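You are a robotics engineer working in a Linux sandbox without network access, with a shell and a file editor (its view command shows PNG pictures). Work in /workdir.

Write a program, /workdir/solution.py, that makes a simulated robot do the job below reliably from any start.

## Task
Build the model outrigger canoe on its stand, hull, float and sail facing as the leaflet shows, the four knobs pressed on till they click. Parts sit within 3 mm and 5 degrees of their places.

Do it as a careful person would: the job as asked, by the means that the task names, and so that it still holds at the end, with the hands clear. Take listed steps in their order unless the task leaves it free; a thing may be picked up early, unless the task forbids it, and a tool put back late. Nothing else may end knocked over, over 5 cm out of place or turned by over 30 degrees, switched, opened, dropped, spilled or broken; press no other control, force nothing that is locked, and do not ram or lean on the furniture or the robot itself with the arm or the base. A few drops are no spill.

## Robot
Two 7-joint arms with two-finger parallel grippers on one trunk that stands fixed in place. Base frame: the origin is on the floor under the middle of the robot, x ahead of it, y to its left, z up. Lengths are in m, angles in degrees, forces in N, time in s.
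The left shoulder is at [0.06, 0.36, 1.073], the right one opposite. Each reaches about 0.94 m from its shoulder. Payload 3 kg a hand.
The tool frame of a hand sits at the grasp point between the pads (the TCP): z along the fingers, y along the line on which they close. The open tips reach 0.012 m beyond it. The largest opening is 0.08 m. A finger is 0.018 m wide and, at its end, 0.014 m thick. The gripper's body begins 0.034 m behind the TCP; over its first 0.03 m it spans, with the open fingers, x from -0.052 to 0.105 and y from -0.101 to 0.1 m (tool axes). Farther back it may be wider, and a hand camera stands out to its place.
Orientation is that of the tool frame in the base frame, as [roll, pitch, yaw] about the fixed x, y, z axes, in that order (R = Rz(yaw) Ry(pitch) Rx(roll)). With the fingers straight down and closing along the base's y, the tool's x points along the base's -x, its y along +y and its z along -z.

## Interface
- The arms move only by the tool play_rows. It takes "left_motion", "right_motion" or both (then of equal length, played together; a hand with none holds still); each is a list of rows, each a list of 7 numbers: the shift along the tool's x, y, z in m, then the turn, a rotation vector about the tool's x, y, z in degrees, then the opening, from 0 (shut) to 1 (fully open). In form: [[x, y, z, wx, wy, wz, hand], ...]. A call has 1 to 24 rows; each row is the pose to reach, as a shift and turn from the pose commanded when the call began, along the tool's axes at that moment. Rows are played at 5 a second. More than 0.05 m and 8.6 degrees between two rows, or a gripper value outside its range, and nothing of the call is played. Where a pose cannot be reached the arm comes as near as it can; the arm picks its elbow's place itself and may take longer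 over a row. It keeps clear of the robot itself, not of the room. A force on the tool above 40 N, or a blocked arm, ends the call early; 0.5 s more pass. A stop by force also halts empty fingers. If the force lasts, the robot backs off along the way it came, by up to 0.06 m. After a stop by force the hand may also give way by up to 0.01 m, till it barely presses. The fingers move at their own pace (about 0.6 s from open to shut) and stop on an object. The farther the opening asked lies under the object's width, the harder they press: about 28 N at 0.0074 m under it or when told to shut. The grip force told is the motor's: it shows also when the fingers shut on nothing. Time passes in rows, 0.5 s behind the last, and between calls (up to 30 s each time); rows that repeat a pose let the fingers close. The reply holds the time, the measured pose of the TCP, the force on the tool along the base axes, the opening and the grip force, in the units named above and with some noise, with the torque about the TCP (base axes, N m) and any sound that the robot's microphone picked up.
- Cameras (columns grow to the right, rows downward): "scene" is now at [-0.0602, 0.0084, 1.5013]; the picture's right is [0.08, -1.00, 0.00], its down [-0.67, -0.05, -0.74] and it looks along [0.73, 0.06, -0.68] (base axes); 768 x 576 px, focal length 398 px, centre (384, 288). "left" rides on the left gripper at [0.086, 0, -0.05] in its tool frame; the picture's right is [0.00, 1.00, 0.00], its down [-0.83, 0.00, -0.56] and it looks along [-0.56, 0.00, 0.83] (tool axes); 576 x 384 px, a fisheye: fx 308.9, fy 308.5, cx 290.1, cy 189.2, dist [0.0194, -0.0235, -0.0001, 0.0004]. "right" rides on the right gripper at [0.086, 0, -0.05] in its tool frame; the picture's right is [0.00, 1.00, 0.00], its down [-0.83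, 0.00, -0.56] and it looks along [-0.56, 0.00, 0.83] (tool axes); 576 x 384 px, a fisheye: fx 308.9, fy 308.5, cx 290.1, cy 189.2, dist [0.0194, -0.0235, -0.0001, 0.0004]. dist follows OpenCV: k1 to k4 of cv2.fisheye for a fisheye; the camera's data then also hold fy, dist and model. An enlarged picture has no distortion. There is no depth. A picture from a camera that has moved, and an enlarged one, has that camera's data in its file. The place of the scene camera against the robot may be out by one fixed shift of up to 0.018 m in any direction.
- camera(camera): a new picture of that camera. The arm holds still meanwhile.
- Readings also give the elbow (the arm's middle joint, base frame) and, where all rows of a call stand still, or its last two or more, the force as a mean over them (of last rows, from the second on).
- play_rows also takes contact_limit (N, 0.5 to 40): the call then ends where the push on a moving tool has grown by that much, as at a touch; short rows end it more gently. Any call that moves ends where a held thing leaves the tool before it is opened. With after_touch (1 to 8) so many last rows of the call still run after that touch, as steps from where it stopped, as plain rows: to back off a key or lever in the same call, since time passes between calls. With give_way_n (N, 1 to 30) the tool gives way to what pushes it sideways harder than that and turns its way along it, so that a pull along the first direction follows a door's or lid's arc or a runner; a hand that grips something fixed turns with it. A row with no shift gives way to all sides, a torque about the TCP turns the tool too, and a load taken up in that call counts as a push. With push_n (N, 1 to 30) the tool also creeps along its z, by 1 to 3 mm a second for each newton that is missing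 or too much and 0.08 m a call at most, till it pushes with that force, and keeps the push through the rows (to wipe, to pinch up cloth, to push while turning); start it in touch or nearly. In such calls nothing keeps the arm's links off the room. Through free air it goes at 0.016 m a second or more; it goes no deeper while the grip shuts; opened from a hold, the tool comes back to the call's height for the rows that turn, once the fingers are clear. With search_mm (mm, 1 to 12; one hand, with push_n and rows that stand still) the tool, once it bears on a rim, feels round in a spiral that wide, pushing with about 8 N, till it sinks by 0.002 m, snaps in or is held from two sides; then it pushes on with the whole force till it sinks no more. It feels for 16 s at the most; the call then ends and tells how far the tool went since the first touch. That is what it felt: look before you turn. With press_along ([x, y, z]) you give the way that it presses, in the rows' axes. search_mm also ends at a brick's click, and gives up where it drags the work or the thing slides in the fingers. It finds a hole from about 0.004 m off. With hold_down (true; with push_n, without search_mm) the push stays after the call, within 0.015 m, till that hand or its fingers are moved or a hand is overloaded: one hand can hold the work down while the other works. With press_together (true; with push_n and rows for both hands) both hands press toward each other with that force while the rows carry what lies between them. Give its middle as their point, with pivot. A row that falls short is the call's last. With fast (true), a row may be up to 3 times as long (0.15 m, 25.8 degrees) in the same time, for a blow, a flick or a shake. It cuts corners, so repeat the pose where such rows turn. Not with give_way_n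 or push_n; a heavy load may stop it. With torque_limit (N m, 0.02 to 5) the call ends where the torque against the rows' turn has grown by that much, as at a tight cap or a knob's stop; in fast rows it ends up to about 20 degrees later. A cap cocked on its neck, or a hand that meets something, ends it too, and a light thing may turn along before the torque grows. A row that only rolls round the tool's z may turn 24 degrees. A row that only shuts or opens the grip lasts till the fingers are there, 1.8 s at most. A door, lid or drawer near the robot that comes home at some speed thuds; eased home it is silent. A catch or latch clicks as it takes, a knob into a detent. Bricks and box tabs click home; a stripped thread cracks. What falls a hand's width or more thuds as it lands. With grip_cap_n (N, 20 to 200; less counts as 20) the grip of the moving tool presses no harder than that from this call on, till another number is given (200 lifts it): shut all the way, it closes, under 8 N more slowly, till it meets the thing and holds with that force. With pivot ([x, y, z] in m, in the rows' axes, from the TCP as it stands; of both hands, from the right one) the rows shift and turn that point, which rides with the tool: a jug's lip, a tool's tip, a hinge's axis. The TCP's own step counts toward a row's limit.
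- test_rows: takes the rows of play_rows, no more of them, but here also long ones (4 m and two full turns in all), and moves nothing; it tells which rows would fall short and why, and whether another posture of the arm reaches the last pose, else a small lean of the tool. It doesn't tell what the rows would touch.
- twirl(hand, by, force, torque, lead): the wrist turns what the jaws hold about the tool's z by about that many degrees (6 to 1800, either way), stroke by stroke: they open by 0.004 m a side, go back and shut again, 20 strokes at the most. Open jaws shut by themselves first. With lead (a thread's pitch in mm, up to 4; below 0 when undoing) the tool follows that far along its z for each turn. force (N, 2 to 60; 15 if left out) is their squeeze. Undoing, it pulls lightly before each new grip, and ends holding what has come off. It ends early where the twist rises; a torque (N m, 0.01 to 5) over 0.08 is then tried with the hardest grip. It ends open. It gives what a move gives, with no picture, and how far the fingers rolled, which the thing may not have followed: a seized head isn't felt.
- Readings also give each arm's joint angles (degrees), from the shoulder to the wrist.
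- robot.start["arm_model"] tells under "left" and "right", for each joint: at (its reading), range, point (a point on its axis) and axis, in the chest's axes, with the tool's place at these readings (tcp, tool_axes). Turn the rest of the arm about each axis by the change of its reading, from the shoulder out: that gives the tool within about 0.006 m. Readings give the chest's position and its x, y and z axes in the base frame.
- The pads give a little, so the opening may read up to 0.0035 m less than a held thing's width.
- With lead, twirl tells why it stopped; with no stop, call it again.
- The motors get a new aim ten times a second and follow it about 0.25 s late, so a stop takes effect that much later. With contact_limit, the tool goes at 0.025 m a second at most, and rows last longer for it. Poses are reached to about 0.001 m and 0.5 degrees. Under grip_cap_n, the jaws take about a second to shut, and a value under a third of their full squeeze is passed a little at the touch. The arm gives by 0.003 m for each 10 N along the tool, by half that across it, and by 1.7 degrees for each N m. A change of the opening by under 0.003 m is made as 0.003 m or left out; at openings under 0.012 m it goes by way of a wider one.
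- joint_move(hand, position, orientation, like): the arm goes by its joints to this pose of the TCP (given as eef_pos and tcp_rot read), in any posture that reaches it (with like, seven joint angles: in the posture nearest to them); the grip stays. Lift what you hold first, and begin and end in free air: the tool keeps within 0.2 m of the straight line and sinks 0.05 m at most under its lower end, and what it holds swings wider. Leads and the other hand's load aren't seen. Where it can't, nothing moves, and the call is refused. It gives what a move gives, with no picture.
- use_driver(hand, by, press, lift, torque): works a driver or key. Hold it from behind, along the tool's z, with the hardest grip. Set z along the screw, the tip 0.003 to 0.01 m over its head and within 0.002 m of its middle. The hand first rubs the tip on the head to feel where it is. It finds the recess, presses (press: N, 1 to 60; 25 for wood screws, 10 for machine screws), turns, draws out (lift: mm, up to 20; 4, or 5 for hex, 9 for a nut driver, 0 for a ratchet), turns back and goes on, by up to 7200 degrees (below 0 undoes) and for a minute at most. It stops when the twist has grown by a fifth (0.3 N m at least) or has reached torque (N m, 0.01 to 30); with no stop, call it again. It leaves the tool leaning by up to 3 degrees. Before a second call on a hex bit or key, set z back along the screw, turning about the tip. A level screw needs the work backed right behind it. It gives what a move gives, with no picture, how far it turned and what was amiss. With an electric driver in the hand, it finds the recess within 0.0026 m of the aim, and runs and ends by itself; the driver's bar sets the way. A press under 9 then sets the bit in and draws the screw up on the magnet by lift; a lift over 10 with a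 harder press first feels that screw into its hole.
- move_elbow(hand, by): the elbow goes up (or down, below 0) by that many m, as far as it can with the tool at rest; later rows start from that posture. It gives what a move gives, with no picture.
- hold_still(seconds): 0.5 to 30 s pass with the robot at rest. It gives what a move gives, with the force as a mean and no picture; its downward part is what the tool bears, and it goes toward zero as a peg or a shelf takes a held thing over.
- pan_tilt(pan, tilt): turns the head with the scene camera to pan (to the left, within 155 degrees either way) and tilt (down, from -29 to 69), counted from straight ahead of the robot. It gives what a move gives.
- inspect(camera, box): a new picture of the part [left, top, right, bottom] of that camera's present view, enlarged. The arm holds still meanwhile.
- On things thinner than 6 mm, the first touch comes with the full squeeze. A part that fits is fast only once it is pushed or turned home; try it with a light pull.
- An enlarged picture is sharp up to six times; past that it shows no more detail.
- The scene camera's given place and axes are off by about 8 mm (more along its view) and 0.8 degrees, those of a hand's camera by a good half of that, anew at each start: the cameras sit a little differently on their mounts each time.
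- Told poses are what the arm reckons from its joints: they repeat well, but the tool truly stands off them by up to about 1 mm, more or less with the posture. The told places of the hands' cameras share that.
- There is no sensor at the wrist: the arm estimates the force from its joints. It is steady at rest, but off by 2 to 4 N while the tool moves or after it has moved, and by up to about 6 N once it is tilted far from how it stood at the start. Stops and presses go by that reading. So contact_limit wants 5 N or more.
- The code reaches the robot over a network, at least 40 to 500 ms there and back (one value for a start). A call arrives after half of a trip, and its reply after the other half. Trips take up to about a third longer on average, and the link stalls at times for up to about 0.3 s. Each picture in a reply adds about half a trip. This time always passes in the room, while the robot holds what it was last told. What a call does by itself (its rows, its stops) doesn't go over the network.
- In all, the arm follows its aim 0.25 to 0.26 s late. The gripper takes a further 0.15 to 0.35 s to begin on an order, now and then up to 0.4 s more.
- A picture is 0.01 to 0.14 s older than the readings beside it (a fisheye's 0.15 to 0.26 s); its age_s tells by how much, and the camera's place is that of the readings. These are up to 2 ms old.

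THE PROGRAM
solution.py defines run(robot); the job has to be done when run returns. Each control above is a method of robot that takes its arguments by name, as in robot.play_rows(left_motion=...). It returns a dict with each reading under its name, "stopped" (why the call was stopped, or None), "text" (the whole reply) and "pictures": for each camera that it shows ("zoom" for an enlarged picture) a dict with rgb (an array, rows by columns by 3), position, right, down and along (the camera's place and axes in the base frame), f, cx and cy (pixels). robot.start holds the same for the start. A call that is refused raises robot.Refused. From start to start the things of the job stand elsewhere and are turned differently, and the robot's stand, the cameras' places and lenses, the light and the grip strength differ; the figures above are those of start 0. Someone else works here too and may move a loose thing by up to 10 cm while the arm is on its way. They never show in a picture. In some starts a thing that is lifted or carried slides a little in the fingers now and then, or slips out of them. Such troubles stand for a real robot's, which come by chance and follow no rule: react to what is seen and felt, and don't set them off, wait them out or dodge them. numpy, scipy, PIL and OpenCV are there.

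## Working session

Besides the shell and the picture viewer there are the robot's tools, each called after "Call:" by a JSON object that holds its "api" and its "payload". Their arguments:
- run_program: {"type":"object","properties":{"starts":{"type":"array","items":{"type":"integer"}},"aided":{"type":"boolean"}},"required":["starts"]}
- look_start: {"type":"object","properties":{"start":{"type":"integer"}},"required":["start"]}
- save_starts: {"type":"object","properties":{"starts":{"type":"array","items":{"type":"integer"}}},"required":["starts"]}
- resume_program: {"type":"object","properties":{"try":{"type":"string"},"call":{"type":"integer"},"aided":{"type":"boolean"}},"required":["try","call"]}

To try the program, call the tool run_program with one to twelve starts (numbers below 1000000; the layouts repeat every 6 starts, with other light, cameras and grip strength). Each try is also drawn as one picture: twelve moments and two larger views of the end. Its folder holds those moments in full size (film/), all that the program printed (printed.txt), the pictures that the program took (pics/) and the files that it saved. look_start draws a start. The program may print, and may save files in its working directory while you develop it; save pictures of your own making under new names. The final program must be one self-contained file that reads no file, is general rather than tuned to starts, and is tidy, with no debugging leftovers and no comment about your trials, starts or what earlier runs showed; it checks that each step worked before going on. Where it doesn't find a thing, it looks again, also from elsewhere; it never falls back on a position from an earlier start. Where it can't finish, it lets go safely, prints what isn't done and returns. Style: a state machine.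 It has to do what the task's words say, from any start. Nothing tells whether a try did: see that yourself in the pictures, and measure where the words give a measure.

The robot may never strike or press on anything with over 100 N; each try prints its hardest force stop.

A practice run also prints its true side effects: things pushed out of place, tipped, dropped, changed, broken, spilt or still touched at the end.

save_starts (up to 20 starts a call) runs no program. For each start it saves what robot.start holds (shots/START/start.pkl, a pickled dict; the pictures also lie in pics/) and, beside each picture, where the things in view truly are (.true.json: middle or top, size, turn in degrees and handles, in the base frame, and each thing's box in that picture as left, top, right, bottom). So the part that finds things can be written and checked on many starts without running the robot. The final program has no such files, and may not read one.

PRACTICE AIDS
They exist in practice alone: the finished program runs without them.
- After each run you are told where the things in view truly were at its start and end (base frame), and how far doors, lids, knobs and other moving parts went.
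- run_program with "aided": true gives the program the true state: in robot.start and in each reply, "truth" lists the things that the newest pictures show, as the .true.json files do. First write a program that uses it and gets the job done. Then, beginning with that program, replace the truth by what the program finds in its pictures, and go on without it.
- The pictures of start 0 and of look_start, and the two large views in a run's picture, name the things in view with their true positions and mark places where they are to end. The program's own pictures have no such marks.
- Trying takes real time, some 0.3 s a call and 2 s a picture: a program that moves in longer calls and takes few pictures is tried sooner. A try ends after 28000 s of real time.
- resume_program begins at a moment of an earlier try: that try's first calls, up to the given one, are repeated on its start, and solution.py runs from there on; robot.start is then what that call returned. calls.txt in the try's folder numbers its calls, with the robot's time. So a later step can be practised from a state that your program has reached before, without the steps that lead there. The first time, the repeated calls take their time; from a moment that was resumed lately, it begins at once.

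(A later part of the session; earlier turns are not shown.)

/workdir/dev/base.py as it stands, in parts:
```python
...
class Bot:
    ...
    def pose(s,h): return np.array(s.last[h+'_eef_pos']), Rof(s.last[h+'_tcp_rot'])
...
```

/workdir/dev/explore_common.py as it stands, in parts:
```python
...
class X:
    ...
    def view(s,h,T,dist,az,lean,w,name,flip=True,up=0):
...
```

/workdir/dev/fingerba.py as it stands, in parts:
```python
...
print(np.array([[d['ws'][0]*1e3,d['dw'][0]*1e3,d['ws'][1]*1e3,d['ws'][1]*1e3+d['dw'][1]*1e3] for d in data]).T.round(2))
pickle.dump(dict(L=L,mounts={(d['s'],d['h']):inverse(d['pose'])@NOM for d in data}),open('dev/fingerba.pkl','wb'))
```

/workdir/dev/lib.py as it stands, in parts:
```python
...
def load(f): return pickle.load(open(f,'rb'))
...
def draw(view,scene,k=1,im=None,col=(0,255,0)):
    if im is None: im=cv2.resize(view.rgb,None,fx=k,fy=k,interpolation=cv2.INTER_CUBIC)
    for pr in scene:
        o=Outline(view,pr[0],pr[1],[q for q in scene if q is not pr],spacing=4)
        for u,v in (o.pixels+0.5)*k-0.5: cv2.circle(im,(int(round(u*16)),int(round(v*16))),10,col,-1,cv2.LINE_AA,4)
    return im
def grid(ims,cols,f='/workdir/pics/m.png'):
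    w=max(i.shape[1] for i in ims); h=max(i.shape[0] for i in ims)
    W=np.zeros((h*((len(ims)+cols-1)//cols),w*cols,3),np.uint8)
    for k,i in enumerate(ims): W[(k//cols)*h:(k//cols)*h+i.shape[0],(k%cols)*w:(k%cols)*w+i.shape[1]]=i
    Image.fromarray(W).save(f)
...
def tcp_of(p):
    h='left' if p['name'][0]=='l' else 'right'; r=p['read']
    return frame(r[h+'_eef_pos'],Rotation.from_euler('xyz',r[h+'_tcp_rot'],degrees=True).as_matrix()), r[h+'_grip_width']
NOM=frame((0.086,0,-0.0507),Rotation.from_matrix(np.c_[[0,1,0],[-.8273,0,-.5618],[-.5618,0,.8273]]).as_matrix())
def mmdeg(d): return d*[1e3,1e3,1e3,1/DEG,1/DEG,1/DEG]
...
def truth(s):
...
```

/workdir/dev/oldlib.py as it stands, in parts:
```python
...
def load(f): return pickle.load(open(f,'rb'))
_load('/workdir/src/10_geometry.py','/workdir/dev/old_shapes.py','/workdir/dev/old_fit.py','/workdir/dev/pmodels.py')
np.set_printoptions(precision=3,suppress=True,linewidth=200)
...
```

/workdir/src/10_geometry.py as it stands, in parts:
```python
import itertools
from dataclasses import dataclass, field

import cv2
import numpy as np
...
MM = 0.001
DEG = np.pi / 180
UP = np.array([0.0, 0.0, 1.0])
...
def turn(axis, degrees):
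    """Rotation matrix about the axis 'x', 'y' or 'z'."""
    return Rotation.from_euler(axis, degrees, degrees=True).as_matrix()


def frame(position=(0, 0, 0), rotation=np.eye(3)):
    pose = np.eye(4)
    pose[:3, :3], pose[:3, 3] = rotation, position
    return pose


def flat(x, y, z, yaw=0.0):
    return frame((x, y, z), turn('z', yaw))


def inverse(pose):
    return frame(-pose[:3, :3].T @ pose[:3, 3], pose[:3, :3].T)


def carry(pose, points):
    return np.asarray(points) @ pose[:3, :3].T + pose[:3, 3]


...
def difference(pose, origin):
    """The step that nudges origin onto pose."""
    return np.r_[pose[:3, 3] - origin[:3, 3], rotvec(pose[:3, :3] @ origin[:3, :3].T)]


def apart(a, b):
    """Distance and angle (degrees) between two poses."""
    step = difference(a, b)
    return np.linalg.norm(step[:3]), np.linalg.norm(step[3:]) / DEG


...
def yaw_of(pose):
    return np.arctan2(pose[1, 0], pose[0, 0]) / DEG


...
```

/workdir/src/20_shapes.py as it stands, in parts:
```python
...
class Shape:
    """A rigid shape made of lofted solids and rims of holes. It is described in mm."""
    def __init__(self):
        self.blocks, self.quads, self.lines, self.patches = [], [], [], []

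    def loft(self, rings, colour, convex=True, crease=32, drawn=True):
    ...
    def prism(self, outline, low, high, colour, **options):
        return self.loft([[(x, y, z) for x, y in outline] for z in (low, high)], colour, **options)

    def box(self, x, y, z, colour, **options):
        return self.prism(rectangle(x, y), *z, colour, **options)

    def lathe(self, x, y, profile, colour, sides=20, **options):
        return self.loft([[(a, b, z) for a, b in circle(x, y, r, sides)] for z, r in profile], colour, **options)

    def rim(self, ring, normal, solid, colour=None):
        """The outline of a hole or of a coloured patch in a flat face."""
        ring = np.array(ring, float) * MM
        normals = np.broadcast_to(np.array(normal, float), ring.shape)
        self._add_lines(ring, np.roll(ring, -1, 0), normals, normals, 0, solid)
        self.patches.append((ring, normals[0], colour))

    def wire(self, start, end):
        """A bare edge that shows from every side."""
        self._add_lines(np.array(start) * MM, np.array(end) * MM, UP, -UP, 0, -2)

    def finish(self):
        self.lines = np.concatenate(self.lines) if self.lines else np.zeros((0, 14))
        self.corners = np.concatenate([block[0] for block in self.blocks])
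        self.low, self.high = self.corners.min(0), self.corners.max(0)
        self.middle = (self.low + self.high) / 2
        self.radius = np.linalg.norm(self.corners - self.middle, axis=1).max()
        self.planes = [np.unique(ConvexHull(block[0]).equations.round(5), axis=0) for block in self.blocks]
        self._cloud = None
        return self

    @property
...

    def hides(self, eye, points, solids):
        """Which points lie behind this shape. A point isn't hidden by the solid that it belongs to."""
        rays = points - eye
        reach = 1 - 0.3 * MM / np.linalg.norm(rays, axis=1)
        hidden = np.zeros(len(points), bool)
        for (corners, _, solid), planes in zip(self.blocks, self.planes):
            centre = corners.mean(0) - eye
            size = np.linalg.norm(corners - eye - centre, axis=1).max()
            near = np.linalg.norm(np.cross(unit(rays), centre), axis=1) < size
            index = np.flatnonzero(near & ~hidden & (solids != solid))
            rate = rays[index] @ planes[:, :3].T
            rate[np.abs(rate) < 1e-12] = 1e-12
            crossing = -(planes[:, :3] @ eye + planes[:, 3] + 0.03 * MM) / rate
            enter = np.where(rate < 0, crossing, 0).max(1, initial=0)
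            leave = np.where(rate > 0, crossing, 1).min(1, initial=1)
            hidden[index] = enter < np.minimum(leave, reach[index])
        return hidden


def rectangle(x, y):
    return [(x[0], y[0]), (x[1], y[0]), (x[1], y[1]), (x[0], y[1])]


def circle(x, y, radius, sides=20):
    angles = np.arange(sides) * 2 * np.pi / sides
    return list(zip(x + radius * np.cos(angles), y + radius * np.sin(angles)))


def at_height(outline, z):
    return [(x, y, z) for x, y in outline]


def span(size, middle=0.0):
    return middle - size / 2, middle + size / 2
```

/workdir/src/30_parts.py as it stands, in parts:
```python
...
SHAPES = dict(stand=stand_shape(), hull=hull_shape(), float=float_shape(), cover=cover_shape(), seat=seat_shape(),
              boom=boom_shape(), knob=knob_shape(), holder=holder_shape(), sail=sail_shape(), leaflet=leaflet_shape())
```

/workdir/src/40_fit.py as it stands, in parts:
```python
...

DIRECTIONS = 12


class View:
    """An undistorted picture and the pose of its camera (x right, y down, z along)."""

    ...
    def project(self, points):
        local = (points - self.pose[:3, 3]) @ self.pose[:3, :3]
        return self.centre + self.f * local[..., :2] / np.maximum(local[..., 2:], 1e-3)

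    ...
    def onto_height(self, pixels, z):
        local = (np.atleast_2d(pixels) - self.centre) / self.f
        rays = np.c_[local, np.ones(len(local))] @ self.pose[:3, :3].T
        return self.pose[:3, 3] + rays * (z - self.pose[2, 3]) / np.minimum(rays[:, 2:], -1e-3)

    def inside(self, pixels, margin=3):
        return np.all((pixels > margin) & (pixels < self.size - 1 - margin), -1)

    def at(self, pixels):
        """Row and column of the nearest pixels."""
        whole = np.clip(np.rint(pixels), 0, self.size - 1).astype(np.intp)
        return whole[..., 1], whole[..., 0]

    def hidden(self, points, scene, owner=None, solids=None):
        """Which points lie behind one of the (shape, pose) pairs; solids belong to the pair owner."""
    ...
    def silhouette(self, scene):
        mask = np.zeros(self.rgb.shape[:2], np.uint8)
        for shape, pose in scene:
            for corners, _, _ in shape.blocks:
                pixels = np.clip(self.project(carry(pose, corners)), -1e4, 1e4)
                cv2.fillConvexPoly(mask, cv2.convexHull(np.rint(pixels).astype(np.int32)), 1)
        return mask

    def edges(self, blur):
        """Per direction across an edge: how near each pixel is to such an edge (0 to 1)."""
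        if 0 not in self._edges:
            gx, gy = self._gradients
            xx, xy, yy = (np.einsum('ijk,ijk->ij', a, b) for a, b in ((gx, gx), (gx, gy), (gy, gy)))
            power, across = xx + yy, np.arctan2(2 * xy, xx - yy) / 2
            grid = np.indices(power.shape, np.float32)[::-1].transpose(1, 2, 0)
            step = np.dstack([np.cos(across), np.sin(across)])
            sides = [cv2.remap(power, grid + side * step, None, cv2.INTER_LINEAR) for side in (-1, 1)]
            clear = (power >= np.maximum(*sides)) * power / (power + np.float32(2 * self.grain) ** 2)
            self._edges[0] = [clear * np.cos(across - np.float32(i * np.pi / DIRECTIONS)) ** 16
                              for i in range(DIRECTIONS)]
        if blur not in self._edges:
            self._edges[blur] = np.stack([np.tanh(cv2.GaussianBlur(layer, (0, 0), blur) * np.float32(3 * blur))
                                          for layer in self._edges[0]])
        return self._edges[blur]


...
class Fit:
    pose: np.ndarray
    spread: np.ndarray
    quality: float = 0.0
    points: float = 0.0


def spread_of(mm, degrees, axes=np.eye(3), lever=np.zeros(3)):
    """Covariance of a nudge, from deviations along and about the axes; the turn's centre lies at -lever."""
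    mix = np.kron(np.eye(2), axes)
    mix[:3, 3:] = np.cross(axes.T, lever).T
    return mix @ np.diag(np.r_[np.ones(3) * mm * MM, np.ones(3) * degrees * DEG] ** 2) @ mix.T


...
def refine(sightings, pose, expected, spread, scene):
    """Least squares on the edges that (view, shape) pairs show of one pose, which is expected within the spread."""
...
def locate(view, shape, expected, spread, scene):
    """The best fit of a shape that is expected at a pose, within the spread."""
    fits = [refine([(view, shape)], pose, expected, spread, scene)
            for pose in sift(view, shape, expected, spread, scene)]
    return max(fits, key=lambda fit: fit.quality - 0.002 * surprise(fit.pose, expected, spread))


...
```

```bash
cd /workdir && cat >> src/30_parts.py <<'E'
CAMERA_MOUNT = frame((0.086, 0, -0.048), turn('y', -34.3) @ turn('z', 90))
FINGER_EDGES = [((6.22, 1.5, 12.99), (7.6, 12, 12.17)), ((8.96, 1, -4.11), (9, 8.5, -4.25)),
                ((-8.96, 1, -4.11), (-9, 7.5, -4.25)), ((9.16, 9.51, 8.55), (9.52, 9.44, -5.5)),
                ((9.44, 14.28, 8.61), (9.63, 14.35, -5.49)), ((9.73, 16.67, -6.53), (11.12, 25.06, -21.18)),
                ((-8.7, 9.09, -6.72), (-9.46, 15.53, -18.03))]


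def finger_edges(width):
    """The straight edges of the fingers that the hand's own camera sees, in the tool frame."""
    shape = Shape()
    shape.box(span(40), span(200), (-100, -60), 'grey', drawn=False)
    for side, ends in itertools.product((-1, 1), FINGER_EDGES):
        shape.wire(*((x, side * (y + width / MM / 2), z) for x, y, z in ends))
    return shape.finish()


def gripper_cover(width):
    """What the gripper hides from its own camera, with a small margin."""
    shape, gap = Shape(), width / MM / 2
    for side in (-1, 1):
        for sections in (((13, 10, -0.7, 15.5), (-5.5, 10.5, -0.7, 17)), ((-5, 10.5, 7, 17), (-36, 14, 12, 36))):
            shape.loft([at_height(rectangle((-x, x), (side * (gap + near), side * (gap + far))), z)
                        for z, x, near, far in sections], 'grey', drawn=False)
    shape.box(span(50), span(204), (-100, -33), 'grey', drawn=False)
    return shape.finish()


E
cat > /tmp/a.py <<'E'
import sys; sys.path.insert(0,'/workdir/dev')
from lib import *
print(CAMERA_MOUNT,NOM)
data=load('dev/fingercal.pkl'); D=[];ims=[]
for d in data:
    vs=[View(load(f"runs/008_start{d['s']}/{d['h']}_f{g}.pkl"),CAMERA_MOUNT) for g in(100,25)]; ws=d['ws']
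    sp=spread_of(4,0.35,lever=-CAMERA_MOUNT[:3,3])
    f0=locate(vs[0],finger_edges(ws[0]),np.eye(4),sp,[])
    f=refine([(v,finger_edges(w)) for v,w in zip(vs,ws)],f0.pose,np.eye(4),sp,[])
    m=inverse(f.pose)@CAMERA_MOUNT
    D.append(np.r_[mmdeg(difference(d['m2'],m)),f0.quality,f.quality])
    if len(ims)<4:
        v=vs[len(ims)%2]; v.pose=m; k=v.silhouette([(gripper_cover(ws[len(ims)%2]),np.eye(4))]); im=v.rgb.copy(); im[k>0]=im[k>0]*[1,.6,.6]; ims.append(im[150:])
D=np.array(D); print(D[::2].mean(0),D[::2].std(0)); print(D[1::2].mean(0),D[1::2].std(0)); print(D[:,6:].min(0),mmdeg(np.sqrt(np.diag(f.spread))))
grid(ims,2)
E
python3 /tmp/a.py
```

```text
[[ 0.    -0.826 -0.564  0.086]
 [ 1.     0.     0.     0.   ]
 [ 0.    -0.564  0.826 -0.048]
 [ 0.     0.     0.     1.   ]] [[-0.    -0.827 -0.562  0.086]
 [ 1.    -0.    -0.     0.   ]
 [-0.    -0.562  0.827 -0.051]
 [ 0.     0.     0.     1.   ]]
[ 1.137  0.42   0.566  0.081 -0.078 -0.059  0.885  0.856] [0.767 0.562 0.622 0.055 0.102 0.082 0.026 0.033]
[ 0.332 -1.117  0.317 -0.092  0.029 -0.013  0.859  0.863] [1.123 1.016 0.868 0.081 0.117 0.074 0.027 0.037]
[0.804 0.78 ] [0.085 0.043 0.071 0.1   0.179 0.125]
```

View /workdir/pics/m.png

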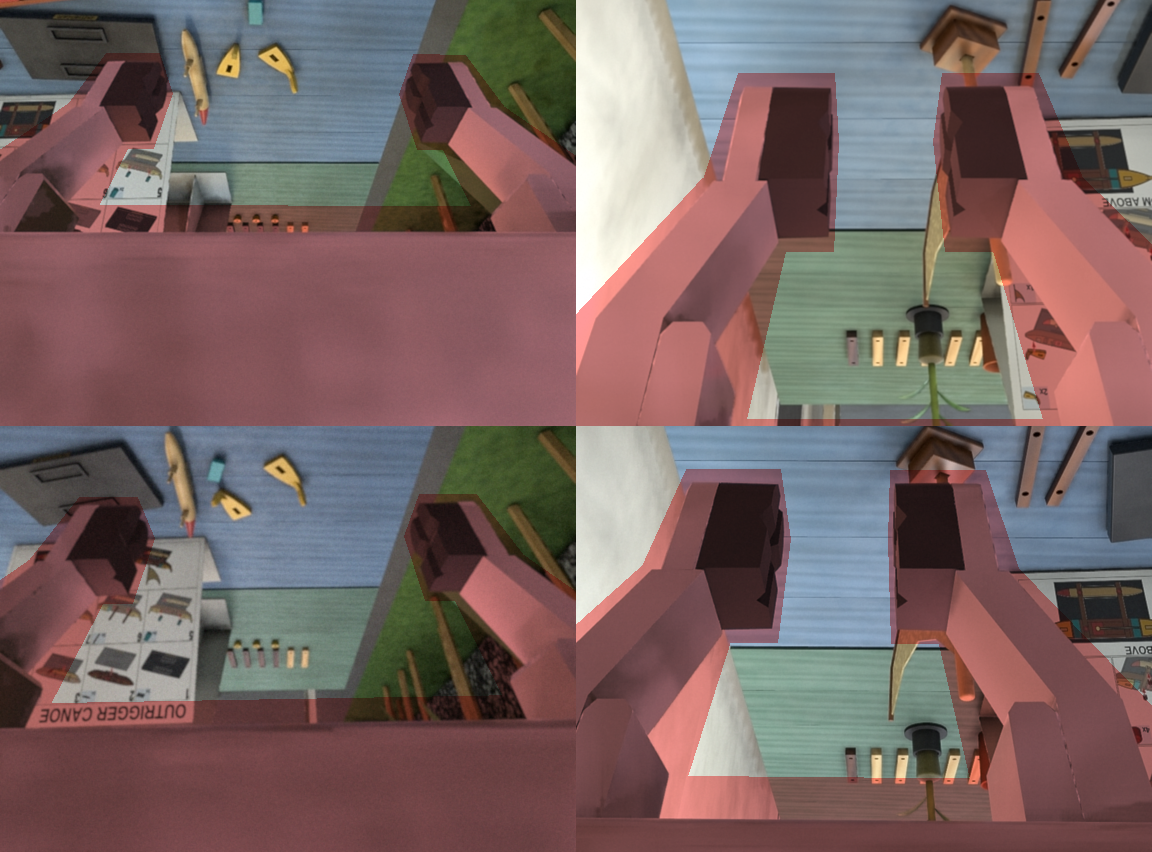

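```bash
cd /workdir && python3 - <<'E'
s=open('src/30_parts.py').read()
s=s.replace("((13, 10, -0.7, 15.5), (-5.5, 10.5, -0.7, 17))","((11.5, 9.5, -0.5, 15), (-5, 10, -0.5, 16))").replace("shape.box(span(50), span(204), (-100, -33)","shape.box(span(45), span(204), (-100, -34)")
open('src/30_parts.py','w').write(s)
E
cat > /tmp/a.py <<'E'
import sys; sys.path.insert(0,'/workdir/dev')
from lib import *
data=load('dev/fingercal.pkl'); S={}
for d in data:
    p=load(f"runs/008_start{d['s']}/{d['h']}_f100.pkl"); T=tcp_of(p)[0]; v=View(p,T@d['m2'],[(gripper_cover(0.08),T)])
    tr=truth(d['s']); lab={}; cov=cv2.dilate(v.silhouette(v.covers),np.ones((7,7)))
    allm=v.silhouette([(SHAPES[k],q) for k,q in tr])
    tb=Shape(); tb.box((560,930),(-450,520),(739,740),'x'); tb.finish()
    tm=(v.silhouette([(tb,np.eye(4))])>0)&(allm==0)&(cov==0)
    img=cv2.GaussianBlur(v.rgb.astype(np.float32),(0,0),0.6); ref=np.median(img[tm],0)
    L=np.log((img+6)/(ref+6)); F=np.dstack([L.mean(2),L[...,0]-L[...,1],L[...,1]-L[...,2]])
    S.setdefault('table',[]).append(F[tm][::50]); print(d['s'],d['h'],ref,end=' | ')
    for k,q in tr:
        o=v.silhouette([(SHAPES[kk],qq) for kk,qq in tr if qq is not q and np.linalg.norm(qq[:3,3]-v.pose[:3,3])<np.linalg.norm(q[:3,3]-v.pose[:3,3])+0.05 and kk!='leaflet'])
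        m=cv2.erode(v.silhouette([(SHAPES[k],q)]),np.ones((3,3)))&(1-o)&(1-cov)
        f=F[m>0]; S.setdefault(k,[]).append(f[::max(1,len(f)//200)])
print()
W=np.full((700,1400,3),255,np.uint8); cols=dict(table=(120,150,255),stand=(0,0,0),hull=(120,40,10),float=(200,170,110),cover=(240,220,0),seat=(0,190,180),boom=(200,100,30),knob=(255,0,0),holder=(150,0,150),sail=(0,160,0),leaflet=(170,170,170))
for k,f in S.items():
    f=np.concatenate(f); print(k,len(f),np.percentile(f,[5,25,50,75,95],axis=0).T.round(2).tolist())
    for a in f[np.random.permutation(len(f))[:1500]]:
        cv2.circle(W,(int(350+a[1]*200-50),int(500-a[2]*300)),1,cols[k],-1); cv2.circle(W,(int(1000+a[1]*200),int(250-a[0]*200)),1,cols[k],-1)
grid([W],1); pickle.dump(S,open('dev/colours.pkl','wb'))
E
python3 /tmp/a.py
```

```text
0 l [103.98  121.094 136.213] | 0 r [107.55  123.421 135.886] | 1 l [102.668 117.407 139.247] | 1 r [102.047 121.413 142.795] | 2 l [ 95.467 116.047 138.871] | 2 r [107.34  123.441 140.544] | 3 l [132.186 149.46  159.334] | 3 r [125.612 144.299 157.321] | 4 l [109.544 124.815 138.385] | 4 r [140.75  156.721 170.061] | 5 l [ 89.559 104.574 119.28 ] | 5 r [ 92.804 108.716 127.448] | 6 l [110.06  125.917 136.096] | 6 r [102.542 118.805 127.021] | 7 l [125.339 141.711 155.554] | 7 r [138.919 151.596 163.435] | 8 l [ 99.823 113.176 124.968] | 8 r [106.196 126.26  141.688] | 9 l [ 75.923  89.524 101.954] | 9 r [ 93.377 108.318 121.952] | 10 l [101.993 123.322 145.677] | 10 r [104.388 117.349 130.518] | 11 l [106.665 119.104 126.338] | 11 r [127.847 142.277 150.359] | 
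table 17582 [[-0.66, -0.11, 0.0, 0.06, 0.12], [-0.03, -0.02, -0.0, 0.01, 0.04], [-0.04, -0.01, -0.0, 0.01, 0.03]]
stand 4870 [[-1.56, -0.85, -0.62, -0.51, -0.39], [0.05, 0.13, 0.15, 0.18, 0.21], [0.02, 0.09, 0.12, 0.17, 0.21]]
hull 4909 [[-2.09, -1.1, -0.64, -0.27, 0.0], [0.32, 0.45, 0.54, 0.66, 1.1], [0.06, 0.19, 0.29, 0.42, 0.69]]
float 3682 [[-0.89, -0.33, -0.02, 0.17, 0.29], [0.19, 0.28, 0.31, 0.33, 0.77], [0.15, 0.36, 0.44, 0.47, 0.53]]
sail 2510 [[-0.43, -0.29, -0.15, -0.04, 0.13], [0.16, 0.23, 0.26, 0.28, 0.32], [0.24, 0.36, 0.42, 0.46, 0.5]]
cover 6336 [[-0.95, -0.29, 0.17, 0.28, 0.37], [0.21, 0.28, 0.32, 0.35, 0.38], [0.47, 0.6, 0.7, 0.8, 1.0]]
seat 6728 [[-0.85, -0.01, 0.1, 0.18, 0.23], [-0.65, -0.41, -0.28, -0.19, -0.14], [0.03, 0.1, 0.12, 0.13, 0.14]]
boom 7905 [[-1.29, -0.8, -0.34, -0.19, -0.04], [0.24, 0.34, 0.39, 0.44, 0.51], [0.11, 0.2, 0.26, 0.32, 0.4]]
knob 3892 [[-1.31, -0.99, -0.57, -0.25, -0.04], [0.5, 0.69, 0.81, 0.9, 0.99], [0.02, 0.09, 0.15, 0.18, 0.21]]
holder 1926 [[-1.45, -1.12, -0.8, -0.21, 0.13], [0.25, 0.34, 0.42, 0.5, 0.62], [0.16, 0.23, 0.3, 0.4, 0.56]]
leaflet 403 [[-0.85, -0.18, 0.22, 0.3, 0.43], [0.04, 0.11, 0.12, 0.14, 0.3], [0.08, 0.13, 0.14, 0.16, 0.25]]
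```

View /workdir/pics/m.png

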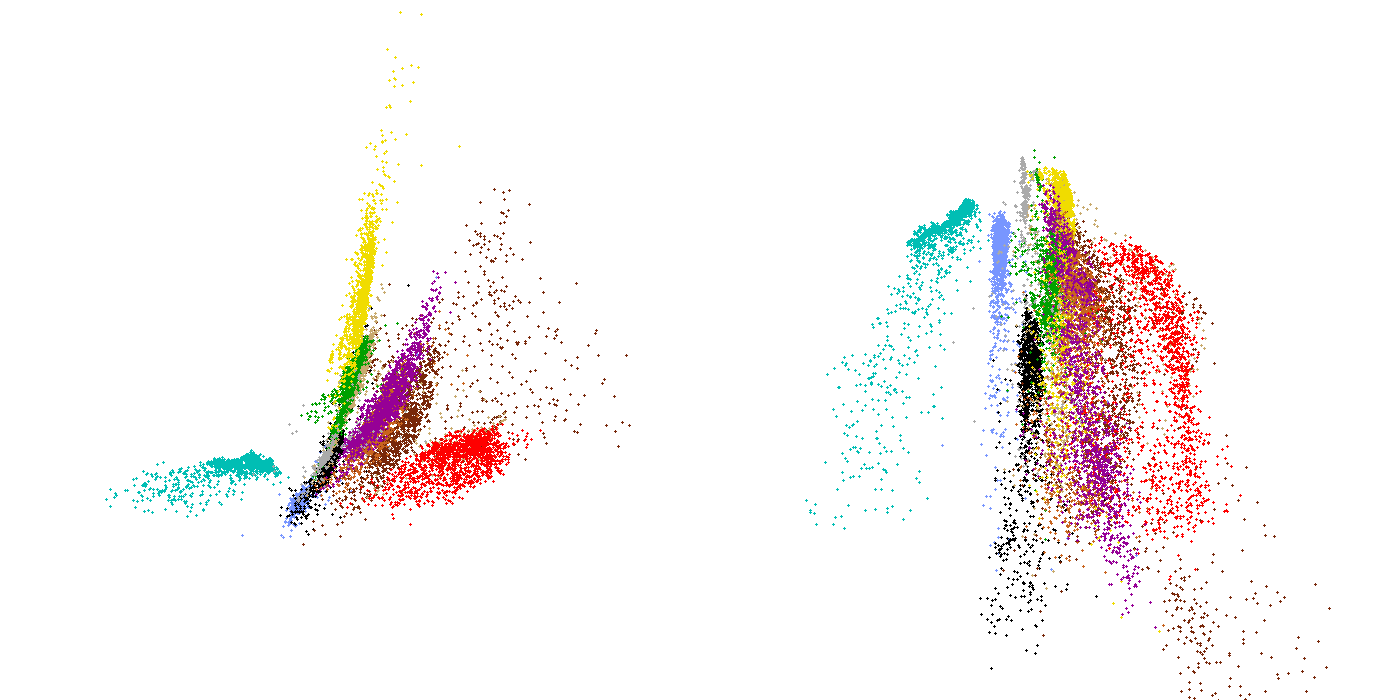

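```bash
cd /workdir && python3 - <<'E'
s=open('src/20_shapes.py').read()
old=s[s.index("        self._cloud = None\n        return self"):s.index("    def hides(")]
new='''        return self

    @cached_property
    def cloud(self):
        """Points all over the surface, a few mm apart."""
        pitch, points = max(3 * MM, self.radius / 35), []
        for a, b, c, d in self.quads:
            u = np.linspace(0, 1, 2 + int(np.linalg.norm(b - a) / pitch))[:, None, None]
            v = np.linspace(0, 1, 2 + int(np.linalg.norm(d - a) / pitch))[None, :, None]
            points.append(((a + u * (b - a)) * (1 - v) + (d + u * (c - d)) * v).reshape(-1, 3))
        points = np.concatenate(points)
        return points[np.unique(np.round(points / (0.6 * pitch)), axis=0, return_index=True)[1]]

    @cached_property
    def paint(self):
        """Points spread through the shape, by colour, with the colour's share of a match."""
        random, groups = np.random.default_rng(0), {}
        for (corners, colour, _), planes in zip(self.blocks, self.planes):
            points = random.uniform(corners.min(0), corners.max(0), (3000, 3))
            points = points[np.all(points @ planes[:, :3].T + planes[:, 3] < 0, 1)]
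            groups.setdefault(colour, []).append((points, np.full(len(points), ConvexHull(corners).area / len(points))))
        paint = []
        for colour, parts in groups.items():
            points, area = (np.concatenate(part) for part in zip(*parts))
            share = 0.15 if paint else 1.15 - 0.15 * len(groups)
            paint.append((colour, random.choice(points, int(110 * share), p=area / area.sum())))
        return paint

'''
s=s.replace(old,new).replace("self.blocks, self.quads, self.lines, self.patches = [], [], [], []","self.blocks, self.quads, self.lines = [], [], []")
s=s.replace("def rim(self, ring, normal, solid, colour=None):","def rim(self, ring, normal, solid):").replace("The outline of a hole or of a coloured patch in a flat face.","The outline of a hole in a flat face.").replace("        self.patches.append((ring, normals[0], colour))\n","")
open('src/20_shapes.py','w').write(s)
s=open('src/10_geometry.py').read()
s=s.replace("from dataclasses import dataclass, field\n","from dataclasses import dataclass, field\nfrom functools import cached_property\n")
open('src/10_geometry.py','w').write(s)
s=open('src/40_fit.py').read()
s=s.replace('''    def edges(self, blur):''','''    @cached_property
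    def colours(self):
        """A mask for each colour of the kit; the blue table top serves as the white balance."""
        logs = np.log(cv2.GaussianBlur(self.rgb.astype(np.float32), (0, 0), 0.7) + 6)
        light, tint = logs.mean(2), (logs[..., 0] - logs[..., 1]) + 1j * (logs[..., 1] - logs[..., 2])
        table = (np.abs(tint - TABLE_TINT) < 0.1) & (self.silhouette(self.covers) == 0)
        if table.mean() > 0.02:
            tint = tint + TABLE_TINT - np.median(tint.real[table]) - 1j * np.median(tint.imag[table])
        bright = light > (np.median(light[table]) if table.any() else light.mean()) - 0.25
        depth = np.abs(tint)
        masks = {name: (np.abs(np.angle(tint * np.exp(-1j * hue * DEG))) < width * DEG) & (low < depth) & (depth < high)
                 for name, (hue, width, low, high) in HUES.items()}
        return dict(masks, table=np.abs(tint - TABLE_TINT) < 0.07, dark=(depth < 0.11) & ~bright,
                    white=(depth < 0.11) & bright)

    def edges(self, blur):''')
s=s.replace("DIRECTIONS = 12\n","""DIRECTIONS = 12
TABLE_TINT = -0.14 - 0.12j
HUES = dict(teal=(180, 28, 0.15, 9), red=(2, 15, 0.33, 9), brown=(33, 21, 0.13, 9), tan=(63, 12, 0.15, 0.52),
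            yellow=(73, 10, 0.36, 9))
""")
s=s.replace("    points: float = 0.0\n","    points: float = 0.0\n    colour: float = 0.0\n")
s+='''def colour_votes(view, colour, blind):
    """Per pixel: for (1) or against (below 0) a thing of this colour; a pixel that is blind has no say."""
    votes = np.where(view.colours[colour], 1, np.where(view.colours['table'], -1, -0.3)).astype(np.float32)
    votes[blind] = votes[[0, -1]] = votes[:, [0, -1]] = 0
    return votes


def colour_match(view, shape, pose, scene):
    """The mean vote on those parts of the shape that are in sight."""
    votes = []
    for colour, points in shape.paint:
        points = carry(pose, points)
        pixels = view.project(points)
        seen = view.inside(pixels) & ~view.hidden(points, scene)
        votes += list(colour_votes(view, colour, [])[view.at(pixels[seen])])
    return float(np.mean(votes)) if votes else 0.0


def spot(view, shape, rests, scene, allowed, count=3):
    """Rough poses for a shape that rests somewhere in the view. Its rests are poses at x = y = 0."""
    blind = cv2.dilate(view.silhouette(scene + view.covers), np.ones((3, 3))) > 0
    votes = [colour_votes(view, colour, blind) for colour, _ in shape.paint]
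    seeds = np.argwhere(votes[0] > 0)[:, ::-1]
    if len(seeds) < 12:
        return []
    random, rests, body = np.random.default_rng(0), np.array(rests), shape.paint[0][1]

    def posed(rest, place):
        poses = rests[rest]
        poses[:, :3] = Rotation.from_rotvec(place[:, 2:] * UP).as_matrix() @ poses[:, :3]
        poses[:, :2, 3] += place[:, :2]
        return poses

    trials = 8000 + 3000 * len(rests)
    rest, place = random.integers(len(rests), size=trials), random.uniform(-np.pi, np.pi, (trials, 1)) * UP
    poses = posed(rest, place)
    points = np.einsum('nij,nj->ni', poses[:, :3, :3], random.choice(body, trials)) + poses[:, :3, 3]
    place[:, :2] = (view.onto_height(random.choice(seeds, trials), points[:, 2:]) - points)[:, :2]
    for share in (0.12, 0.06, 0.03, 0):
        poses = posed(rest, place)
        usable = allowed(poses[:, :3, :3] @ shape.middle + poses[:, :3, 3])
        rest, place, poses = rest[usable], place[usable], poses[usable]
        scores, best = np.zeros(len(poses)), []
        for (_, points), vote in zip(shape.paint, votes):
            pixels = view.project(points @ poses[:, :3, :3].transpose(0, 2, 1) + poses[:, None, :3, 3])
            scores += vote[view.at(pixels)].sum(1)
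        marks = (body[:8] @ poses[:, :3, :3].transpose(0, 2, 1) + poses[:, None, :3, 3]).reshape(len(poses), -1)
        while len(best) < (24 if share else count) and scores.max(initial=0) > 0:
            best.append(scores.argmax())
            scores[np.abs(marks - marks[best[-1]]).mean(1) < 0.08 * shape.radius] = 0
        if not share or not best:
            return list(poses[best])
        shake = random.normal(size=(len(best), 100, 3)) * [shape.radius, shape.radius, 2] * share
        shake[:, 0] = 0
        rest, place = np.repeat(rest[best], 100), (place[best, None] + shake).reshape(-1, 3)


'''
open('src/40_fit.py','w').write(s)
E
cat > /tmp/a.py <<'E'
import sys; sys.path.insert(0,'/workdir/dev')
from lib import *
mounts=load('dev/fingerba.pkl')['mounts']; ims=[]
SYM=dict(stand=360,hull=360,float=360,cover=360,seat=180,boom=180,knob=1,holder=90,leaflet=180)
for s in range(12):
  tr=truth(s)+[t for t in truth((s+6)%12) if t[0] not in [u[0] for u in truth(s)]]
  for h in 'lr':
    p=load(f"runs/008_start{s}/{h}_f100.pkl"); T=tcp_of(p)[0]; t0=time.time(); v=View(p,T@mounts[s,h],[(gripper_cover(0.08),T)])
    scene=[]; out=''
    for k,n in (('stand',1),('hull',1),('holder',1),('float',1),('cover',2),('seat',2),('boom',2),('knob',4),('leaflet',1)):
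        if (k in('holder','boom','knob') and h=='l') or (k in('float','cover','seat') and h=='r'): continue
        sh=SHAPES[k]
        for i in range(n+(n>1)):
            ok=lambda P:(P[:,0]>0.5)&(P[:,0]<(1.2 if k=='leaflet' else 0.99))&(np.abs(P[:,1])<0.55)
            fits=[locate(v,sh,q,spread_of([3+sh.radius*30,3+sh.radius*30,1],[.2,.2,5]),scene) for q in spot(v,sh,[flat(0,0,.74)],scene,ok)]
            for f in fits: f.colour=colour_match(v,sh,f.pose,scene)
            if not fits: out+=f' {k}:none'; break
            f=max(fits,key=lambda f:f.quality+f.colour)
            c=[(np.linalg.norm(q[:2,3]-f.pose[:2,3])*1e3,(yaw_of(q)-yaw_of(f.pose)+SYM[k]/2)%SYM[k]-SYM[k]/2) for kk,q in tr if kk==k] or [(-1,0)]
            d,a=min(c); out+=f' {k[:2]}{"*" if i==n else ""}[{f.quality:.2f} {f.colour:.2f} {d:.0f} {a:.0f}]'
            scene.append((sh,f.pose))
    print(s,h,'%.1fs'%(time.time()-t0),out.replace('0.','.'),flush=True)
    if s in(1,3): ims.append(draw(v,scene,1.3)[:560])
grid(ims,2)
E
python3 /tmp/a.py
```

```text
0 l 2.2s  st[.68 .64 1 -0] hu[.88 .81 3 -0] fl[.79 .89 6 -1] co[.82 1.00 2 -1] co[.80 .96 4 1] cover:none se[.59 1.00 2 2] se[.85 1.00 2 -1] se*[.73 1.00 1 2] le[.52 .73 168 -74]
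0 r 2.7s  st[.70 .96 3 -1] hu[.82 .42 2 -0] ho[.82 .99 3 -2] bo[.93 1.00 2 0] bo[.96 .96 2 -0] bo*[.60 1.00 206 -13] kn[.83 1.00 2 -0] kn[.82 .99 2 0] kn[.79 .96 2 -0] kn[.78 .95 1 0] kn*[.81 .38 296 0] le[.41 .78 138 79]Traceback (most recent call last):
  File "/tmp/a.py", line 15, in <module>
    fits=[locate(v,sh,q,spread_of([3+sh.radius*30,3+sh.radius*30,1],[.2,.2,5]),scene) for q in spot(v,sh,[flat(0,0,.74)],scene,ok)]
                                                                                               ~~~~^^^^^^^^^^^^^^^^^^^^^^^^^^^^^^^
  File "/workdir/src/40_fit.py", line 284, in spot
    marks = (body[:8] @ poses[:, :3, :3].transpose(0, 2, 1) + poses[:, None, :3, 3]).reshape(len(poses), -1)
ValueError: cannot reshape array of size 0 into shape (0,newaxis)
```

View /workdir/pics/m.png

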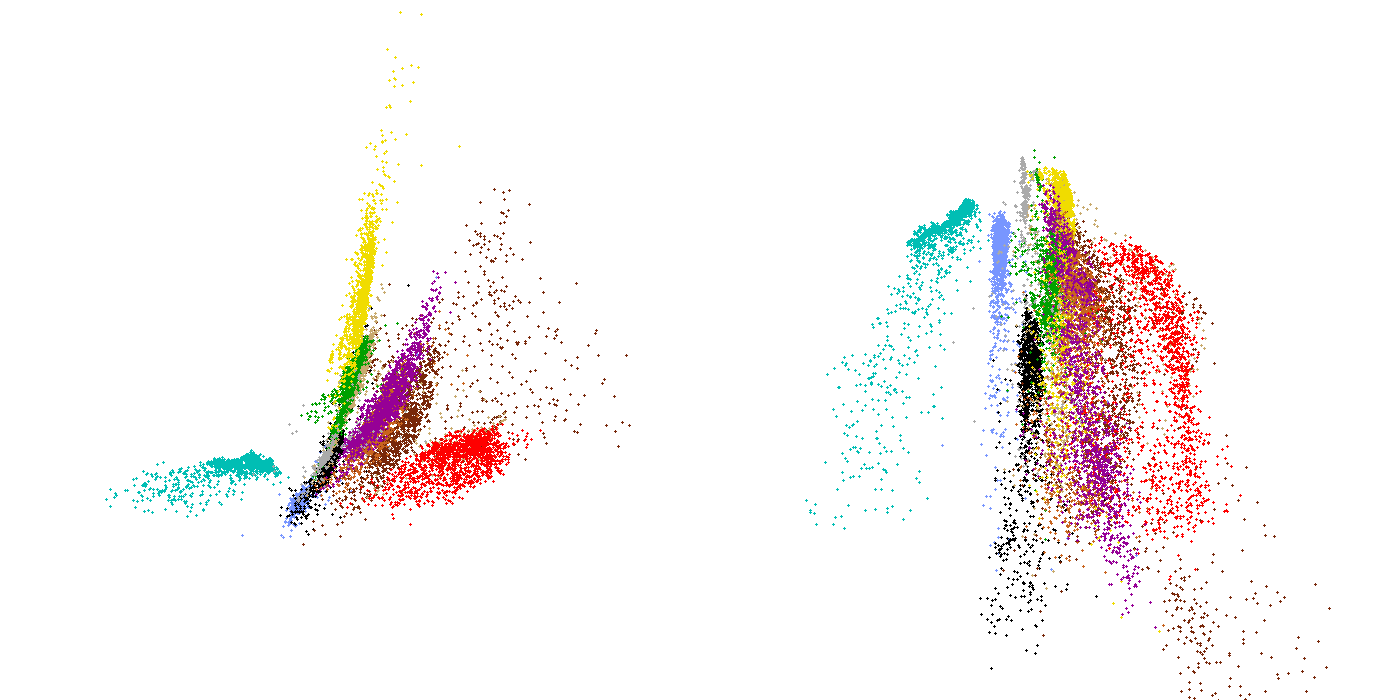

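```bash
cd /workdir && python3 - <<'E'
s=open('src/40_fit.py').read()
s=s.replace("marks = (body[:8] @ poses[:, :3, :3].transpose(0, 2, 1) + poses[:, None, :3, 3]).reshape(len(poses), -1)","marks = (body[:8] @ poses[:, :3, :3].transpose(0, 2, 1) + poses[:, None, :3, 3]).reshape(-1, 24)")
s=s.replace('''    """The mean vote on those parts of the shape that are in sight."""
    votes = []
''','''    """The mean vote on those parts of the shape that are in sight; less where few of them are."""
    votes = []
''').replace("    return float(np.mean(votes)) if votes else 0.0\n","    return float(np.sum(votes)) / max(len(votes), 35)\n")
open('src/40_fit.py','w').write(s)
E
python3 /tmp/a.py
```

```text
0 l 2.5s  st[.68 .64 1 -0] hu[.88 .80 3 -0] fl[.79 .89 6 -1] co[.82 1.00 2 -1] co[.80 .96 4 1] cover:none se[.59 1.00 2 2] se[.85 1.00 2 -1] se*[.73 .29 1 2] le[.52 .73 168 -74]
0 r 3.1s  st[.70 .96 3 -1] hu[.82 .42 2 -0] ho[.82 .99 3 -2] bo[.93 1.00 2 0] bo[.96 .96 2 -0] bo*[.74 .20 204 76] kn[.82 .99 2 0] kn[.84 .98 2 -0] kn[.80 .96 2 -0] kn[.79 .95 1 -0] kn*[.00 -.04 554 0] le[.40 .71 177 81]
1 l 2.6s  st[.70 .92 2 0] hu[.82 .76 1 -0] fl[.74 .89 2 -0] co[.77 .93 1 1] co[.73 .94 1 1] cover:none se[.74 1.00 1 0] se[.67 1.00 8 1] se*[.69 .94 3 1] le[.33 .76 -1 0]
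1 r 2.9s  st[.73 .87 1 0] hu[.87 .65 3 -0] ho[.84 .96 2 -2] bo[.96 .88 2 -0] bo[.94 .79 2 -0] boom:none kn[.90 .99 1 -0] kn[.90 .98 1 -0] kn[.86 .98 1 0] kn[.89 .93 1 -0] knob:none le[.22 .89 -1 0]
2 l 2.2s  st[.73 .90 1 0] hu[.88 .62 1 0] fl[.84 .87 4 -0] co[.87 .96 1 0] co[.81 .99 1 0] cover:none se[.77 1.00 1 2] se[.93 1.00 1 -0] seat:none le[.37 .74 -1 0]
2 r 3.0s  st[.72 .96 4 0] hu[.80 .44 3 0] ho[.80 .95 4 0] bo[.96 1.00 4 -0] bo[.89 1.00 4 -1] bo*[.59 .05 147 55] kn[.80 1.00 3 -0] kn[.79 .96 2 0] kn[.80 .95 3 -0] kn[.83 .93 3 0] kn*[.83 -.03 410 -0] le[.25 1.00 -1 0]
3 l 2.4s  st[.74 .93 2 -0] hu[.90 .61 1 -0] fl[.74 .87 9 -0] co[.90 .89 2 0] co[.83 .46 1 -0] cover:none se[.72 1.00 2 -4] se[.62 1.00 2 -2] se*[.74 .37 0 0] le[.44 .69 -1 0]
3 r 2.7s  st[.69 .92 3 -0] hu[.79 .59 2 0] ho[.83 .92 2 -1] bo[.95 .95 2 0] bo[.93 .92 2 -1] bo*[.53 .13 148 43] kn[.88 .90 2 -0] kn[.84 .90 1 0] kn[.79 .90 2 0] kn[.79 .88 2 0] knob:none le[.36 .61 -1 0]
4 l 2.3s  st[.70 .93 1 -1] hu[.85 .67 1 -0] fl[.73 .88 4 0] co[.85 .93 2 1] co[.82 .94 1 1] cover:none se[.63 1.00 2 6] se[.73 1.00 2 0] se*[.71 -.01 330 9] le[.44 .62 -1 0]
4 r 3.0s  st[.72 .93 4 -1] hu[.94 .57 2 0] ho[.92 .98 2 -0] bo[.96 .94 2 0] bo[.93 .95 1 -0] bo*[.62 .30 211 44] kn[.91 .96 1 0] kn[.93 .95 1 -0] kn[.92 .95 1 -0] kn[.90 .94 1 0] kn*[.66 .81 484 -0] le[.23 .68 -1 0]
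5 l 2.3s  st[.39 .58 82 179] hu[.80 .75 3 0] fl[.77 .90 4 -1] co[.77 .96 1 0] co[.74 .95 3 1] cover:none se[.65 1.00 3 4] se[.85 1.00 1 4] se*[.36 .57 1 -35] le[.42 .70 -1 0]
5 r 2.5s  st[.75 .89 3 -1] hu[.89 .19 2 1] ho[.91 .98 2 0] bo[.94 1.00 2 0] bo[.95 .86 2 -0] boom:none kn[.92 1.00 1 -0] kn[.86 .96 1 0] kn[.88 .94 2 -0] kn[.90 .89 1 -0] knob:none le[.24 .98 -1 0]
6 l 2.2s  st[.68 .92 3 -0] hu[.94 .77 3 0] fl[.78 .84 8 -1] co[.86 .95 3 0] co[.86 .93 3 -1] cover:none se[.91 1.00 2 0] se[.71 1.00 2 -1] se*[.89 .14 2 -1] le[.47 .54 184 88]
6 r 2.7s  st[.73 .93 3 -0] hu[.91 .71 1 0] ho[.87 .93 2 -2] bo[.97 .99 1 0] bo[.94 .98 1 0] bo*[.74 .15 196 72] kn[.91 .96 1 0] kn[.93 .93 1 -0] kn[.87 .95 1 0] kn[.83 .94 2 0] knob:none le[.38 .65 170 77]
7 l 2.3s  st[.68 .95 1 0] hu[.89 .77 1 -0] fl[.72 .87 4 -0] co[.83 .92 1 1] co[.84 .92 1 0] cover:none se[.66 1.00 4 -1] se[.66 1.00 3 1] se*[.92 .20 2 0] le[.50 .59 -1 0]
7 r 2.7s  st[.74 .90 2 0] hu[.84 .63 4 0] ho[.85 .95 2 -2] bo[.96 .96 2 -0] bo[.90 .94 2 -0] bo*[.65 .07 188 -12] kn[.86 .93 1 0] kn[.87 .95 1 0] kn[.82 .93 1 0] kn[.85 .88 1 -0] knob:none le[.09 .74 -1 0]
8 l 2.2s  st[.63 .50 0 -180] hu[.86 .82 1 0] fl[.84 .84 3 -0] co[.82 .96 3 -0] co[.80 .98 1 -0] cover:none se[.71 1.00 2 3] se[.95 1.00 1 1] seat:none le[.38 .70 -1 0]
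8 r 3.0s  st[.75 .91 3 0] hu[.90 .50 0 0] ho[.88 .96 1 -0] bo[.96 .93 1 -0] bo[.95 .92 0 -1] bo*[.52 -.63 286 88] kn[.89 1.00 0 0] kn[.81 .99 1 0] kn[.80 .98 1 0] kn[.89 .96 1 0] kn*[.77 .46 307 -0] le[.41 .69 -1 0]
9 l 2.2s  st[.68 .89 1 -1] hu[.85 .82 2 -0] fl[.81 .87 4 -0] co[.82 .95 2 0] co[.73 1.00 2 1] cover:none se[.61 1.00 2 1] se[.75 1.00 1 2] se*[.88 .37 1 1] le[.36 .66 -1 0]
9 r 2.7s  st[.72 .94 4 -0] hu[.88 .54 3 0] ho[.84 .96 3 -2] bo[.96 .98 3 -0] bo[.96 .96 2 0] bo*[.57 -.83 287 -89] kn[.90 .99 1 0] kn[.84 .99 2 -0] kn[.86 1.00 2 0] kn[.89 .99 1 -0] kn*[.00 -.04 457 0] le[.24 .78 -1 0]
10 l 2.1s  st[.71 .93 2 1] hu[.80 .77 3 0] fl[.82 .87 2 0] co[.82 .94 2 0] co[.72 .98 3 1] cover:none se[.76 1.00 2 -1] se[.82 1.00 2 -2] seat:none le[.35 .49 -1 0]
10 r 2.8s  st[.76 .92 6 1] hu[.94 .49 3 0] ho[.83 .99 3 -1] bo[.95 1.00 2 -0] bo[.97 .85 3 0] bo*[.54 -.80 258 90] kn[.81 1.00 2 0] kn[.85 1.00 2 0] kn[.85 .99 1 0] kn[.87 .95 2 -0] kn*[.66 .84 472 -0] le[.23 .97 -1 0]
11 l 2.2s  st[.75 .95 4 0] hu[.87 .59 1 0] fl[.76 .89 4 -1] co[.88 .98 2 0] co[.84 .94 3 1] cover:none se[.78 1.00 1 2] se[.68 1.00 2 -1] seat:none le[.43 .69 -1 0]
11 r 2.7s  st[.69 .94 2 1] hu[.89 .31 2 1] ho[.93 .95 2 0] bo[.92 1.00 2 0] bo[.91 1.00 1 -1] boom:none kn[.90 .99 1 0] kn[.88 .96 1 0] kn[.90 .93 2 0] kn[.85 .87 2 -0] knob:none le[.25 .82 -1 0]
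```

```bash
cd /workdir && cat > /tmp/b.py <<'E'
import sys; sys.path.insert(0,'/workdir/dev')
from lib import *
mounts=load('dev/fingerba.pkl')['mounts']; ims=[]
C=dict(teal=(0,200,200),red=(255,0,0),brown=(130,70,20),tan=(210,180,130),yellow=(255,255,0),table=(60,90,200),dark=(40,40,40),white=(255,255,255))
for s,h in((0,'r'),(5,'r'),(0,'l')):
    p=load(f"runs/008_start{s}/{h}_f100.pkl"); T=tcp_of(p)[0]; v=View(p,T@mounts[s,h],[(gripper_cover(0.08),T)])
    im=np.zeros_like(v.rgb)+np.uint8([0,120,0])
    for k,c in C.items(): im[v.colours[k]]=c
    sc=[(SHAPES[k],q) for k,q in truth(s)+[t for t in truth(0) if t[0]=='leaflet' and s]]
    x0=150 if h=='r' else 0
    ims+=[draw(v,sc,1.6)[100:720,int(x0*1.6):int(x0*1.6)+680],cv2.resize(im,None,fx=1.6,fy=1.6,interpolation=0)[100:720,int(x0*1.6):int(x0*1.6)+680]]
grid(ims[:4],2)
E
python3 /tmp/b.py
```

```text
(no output)
```

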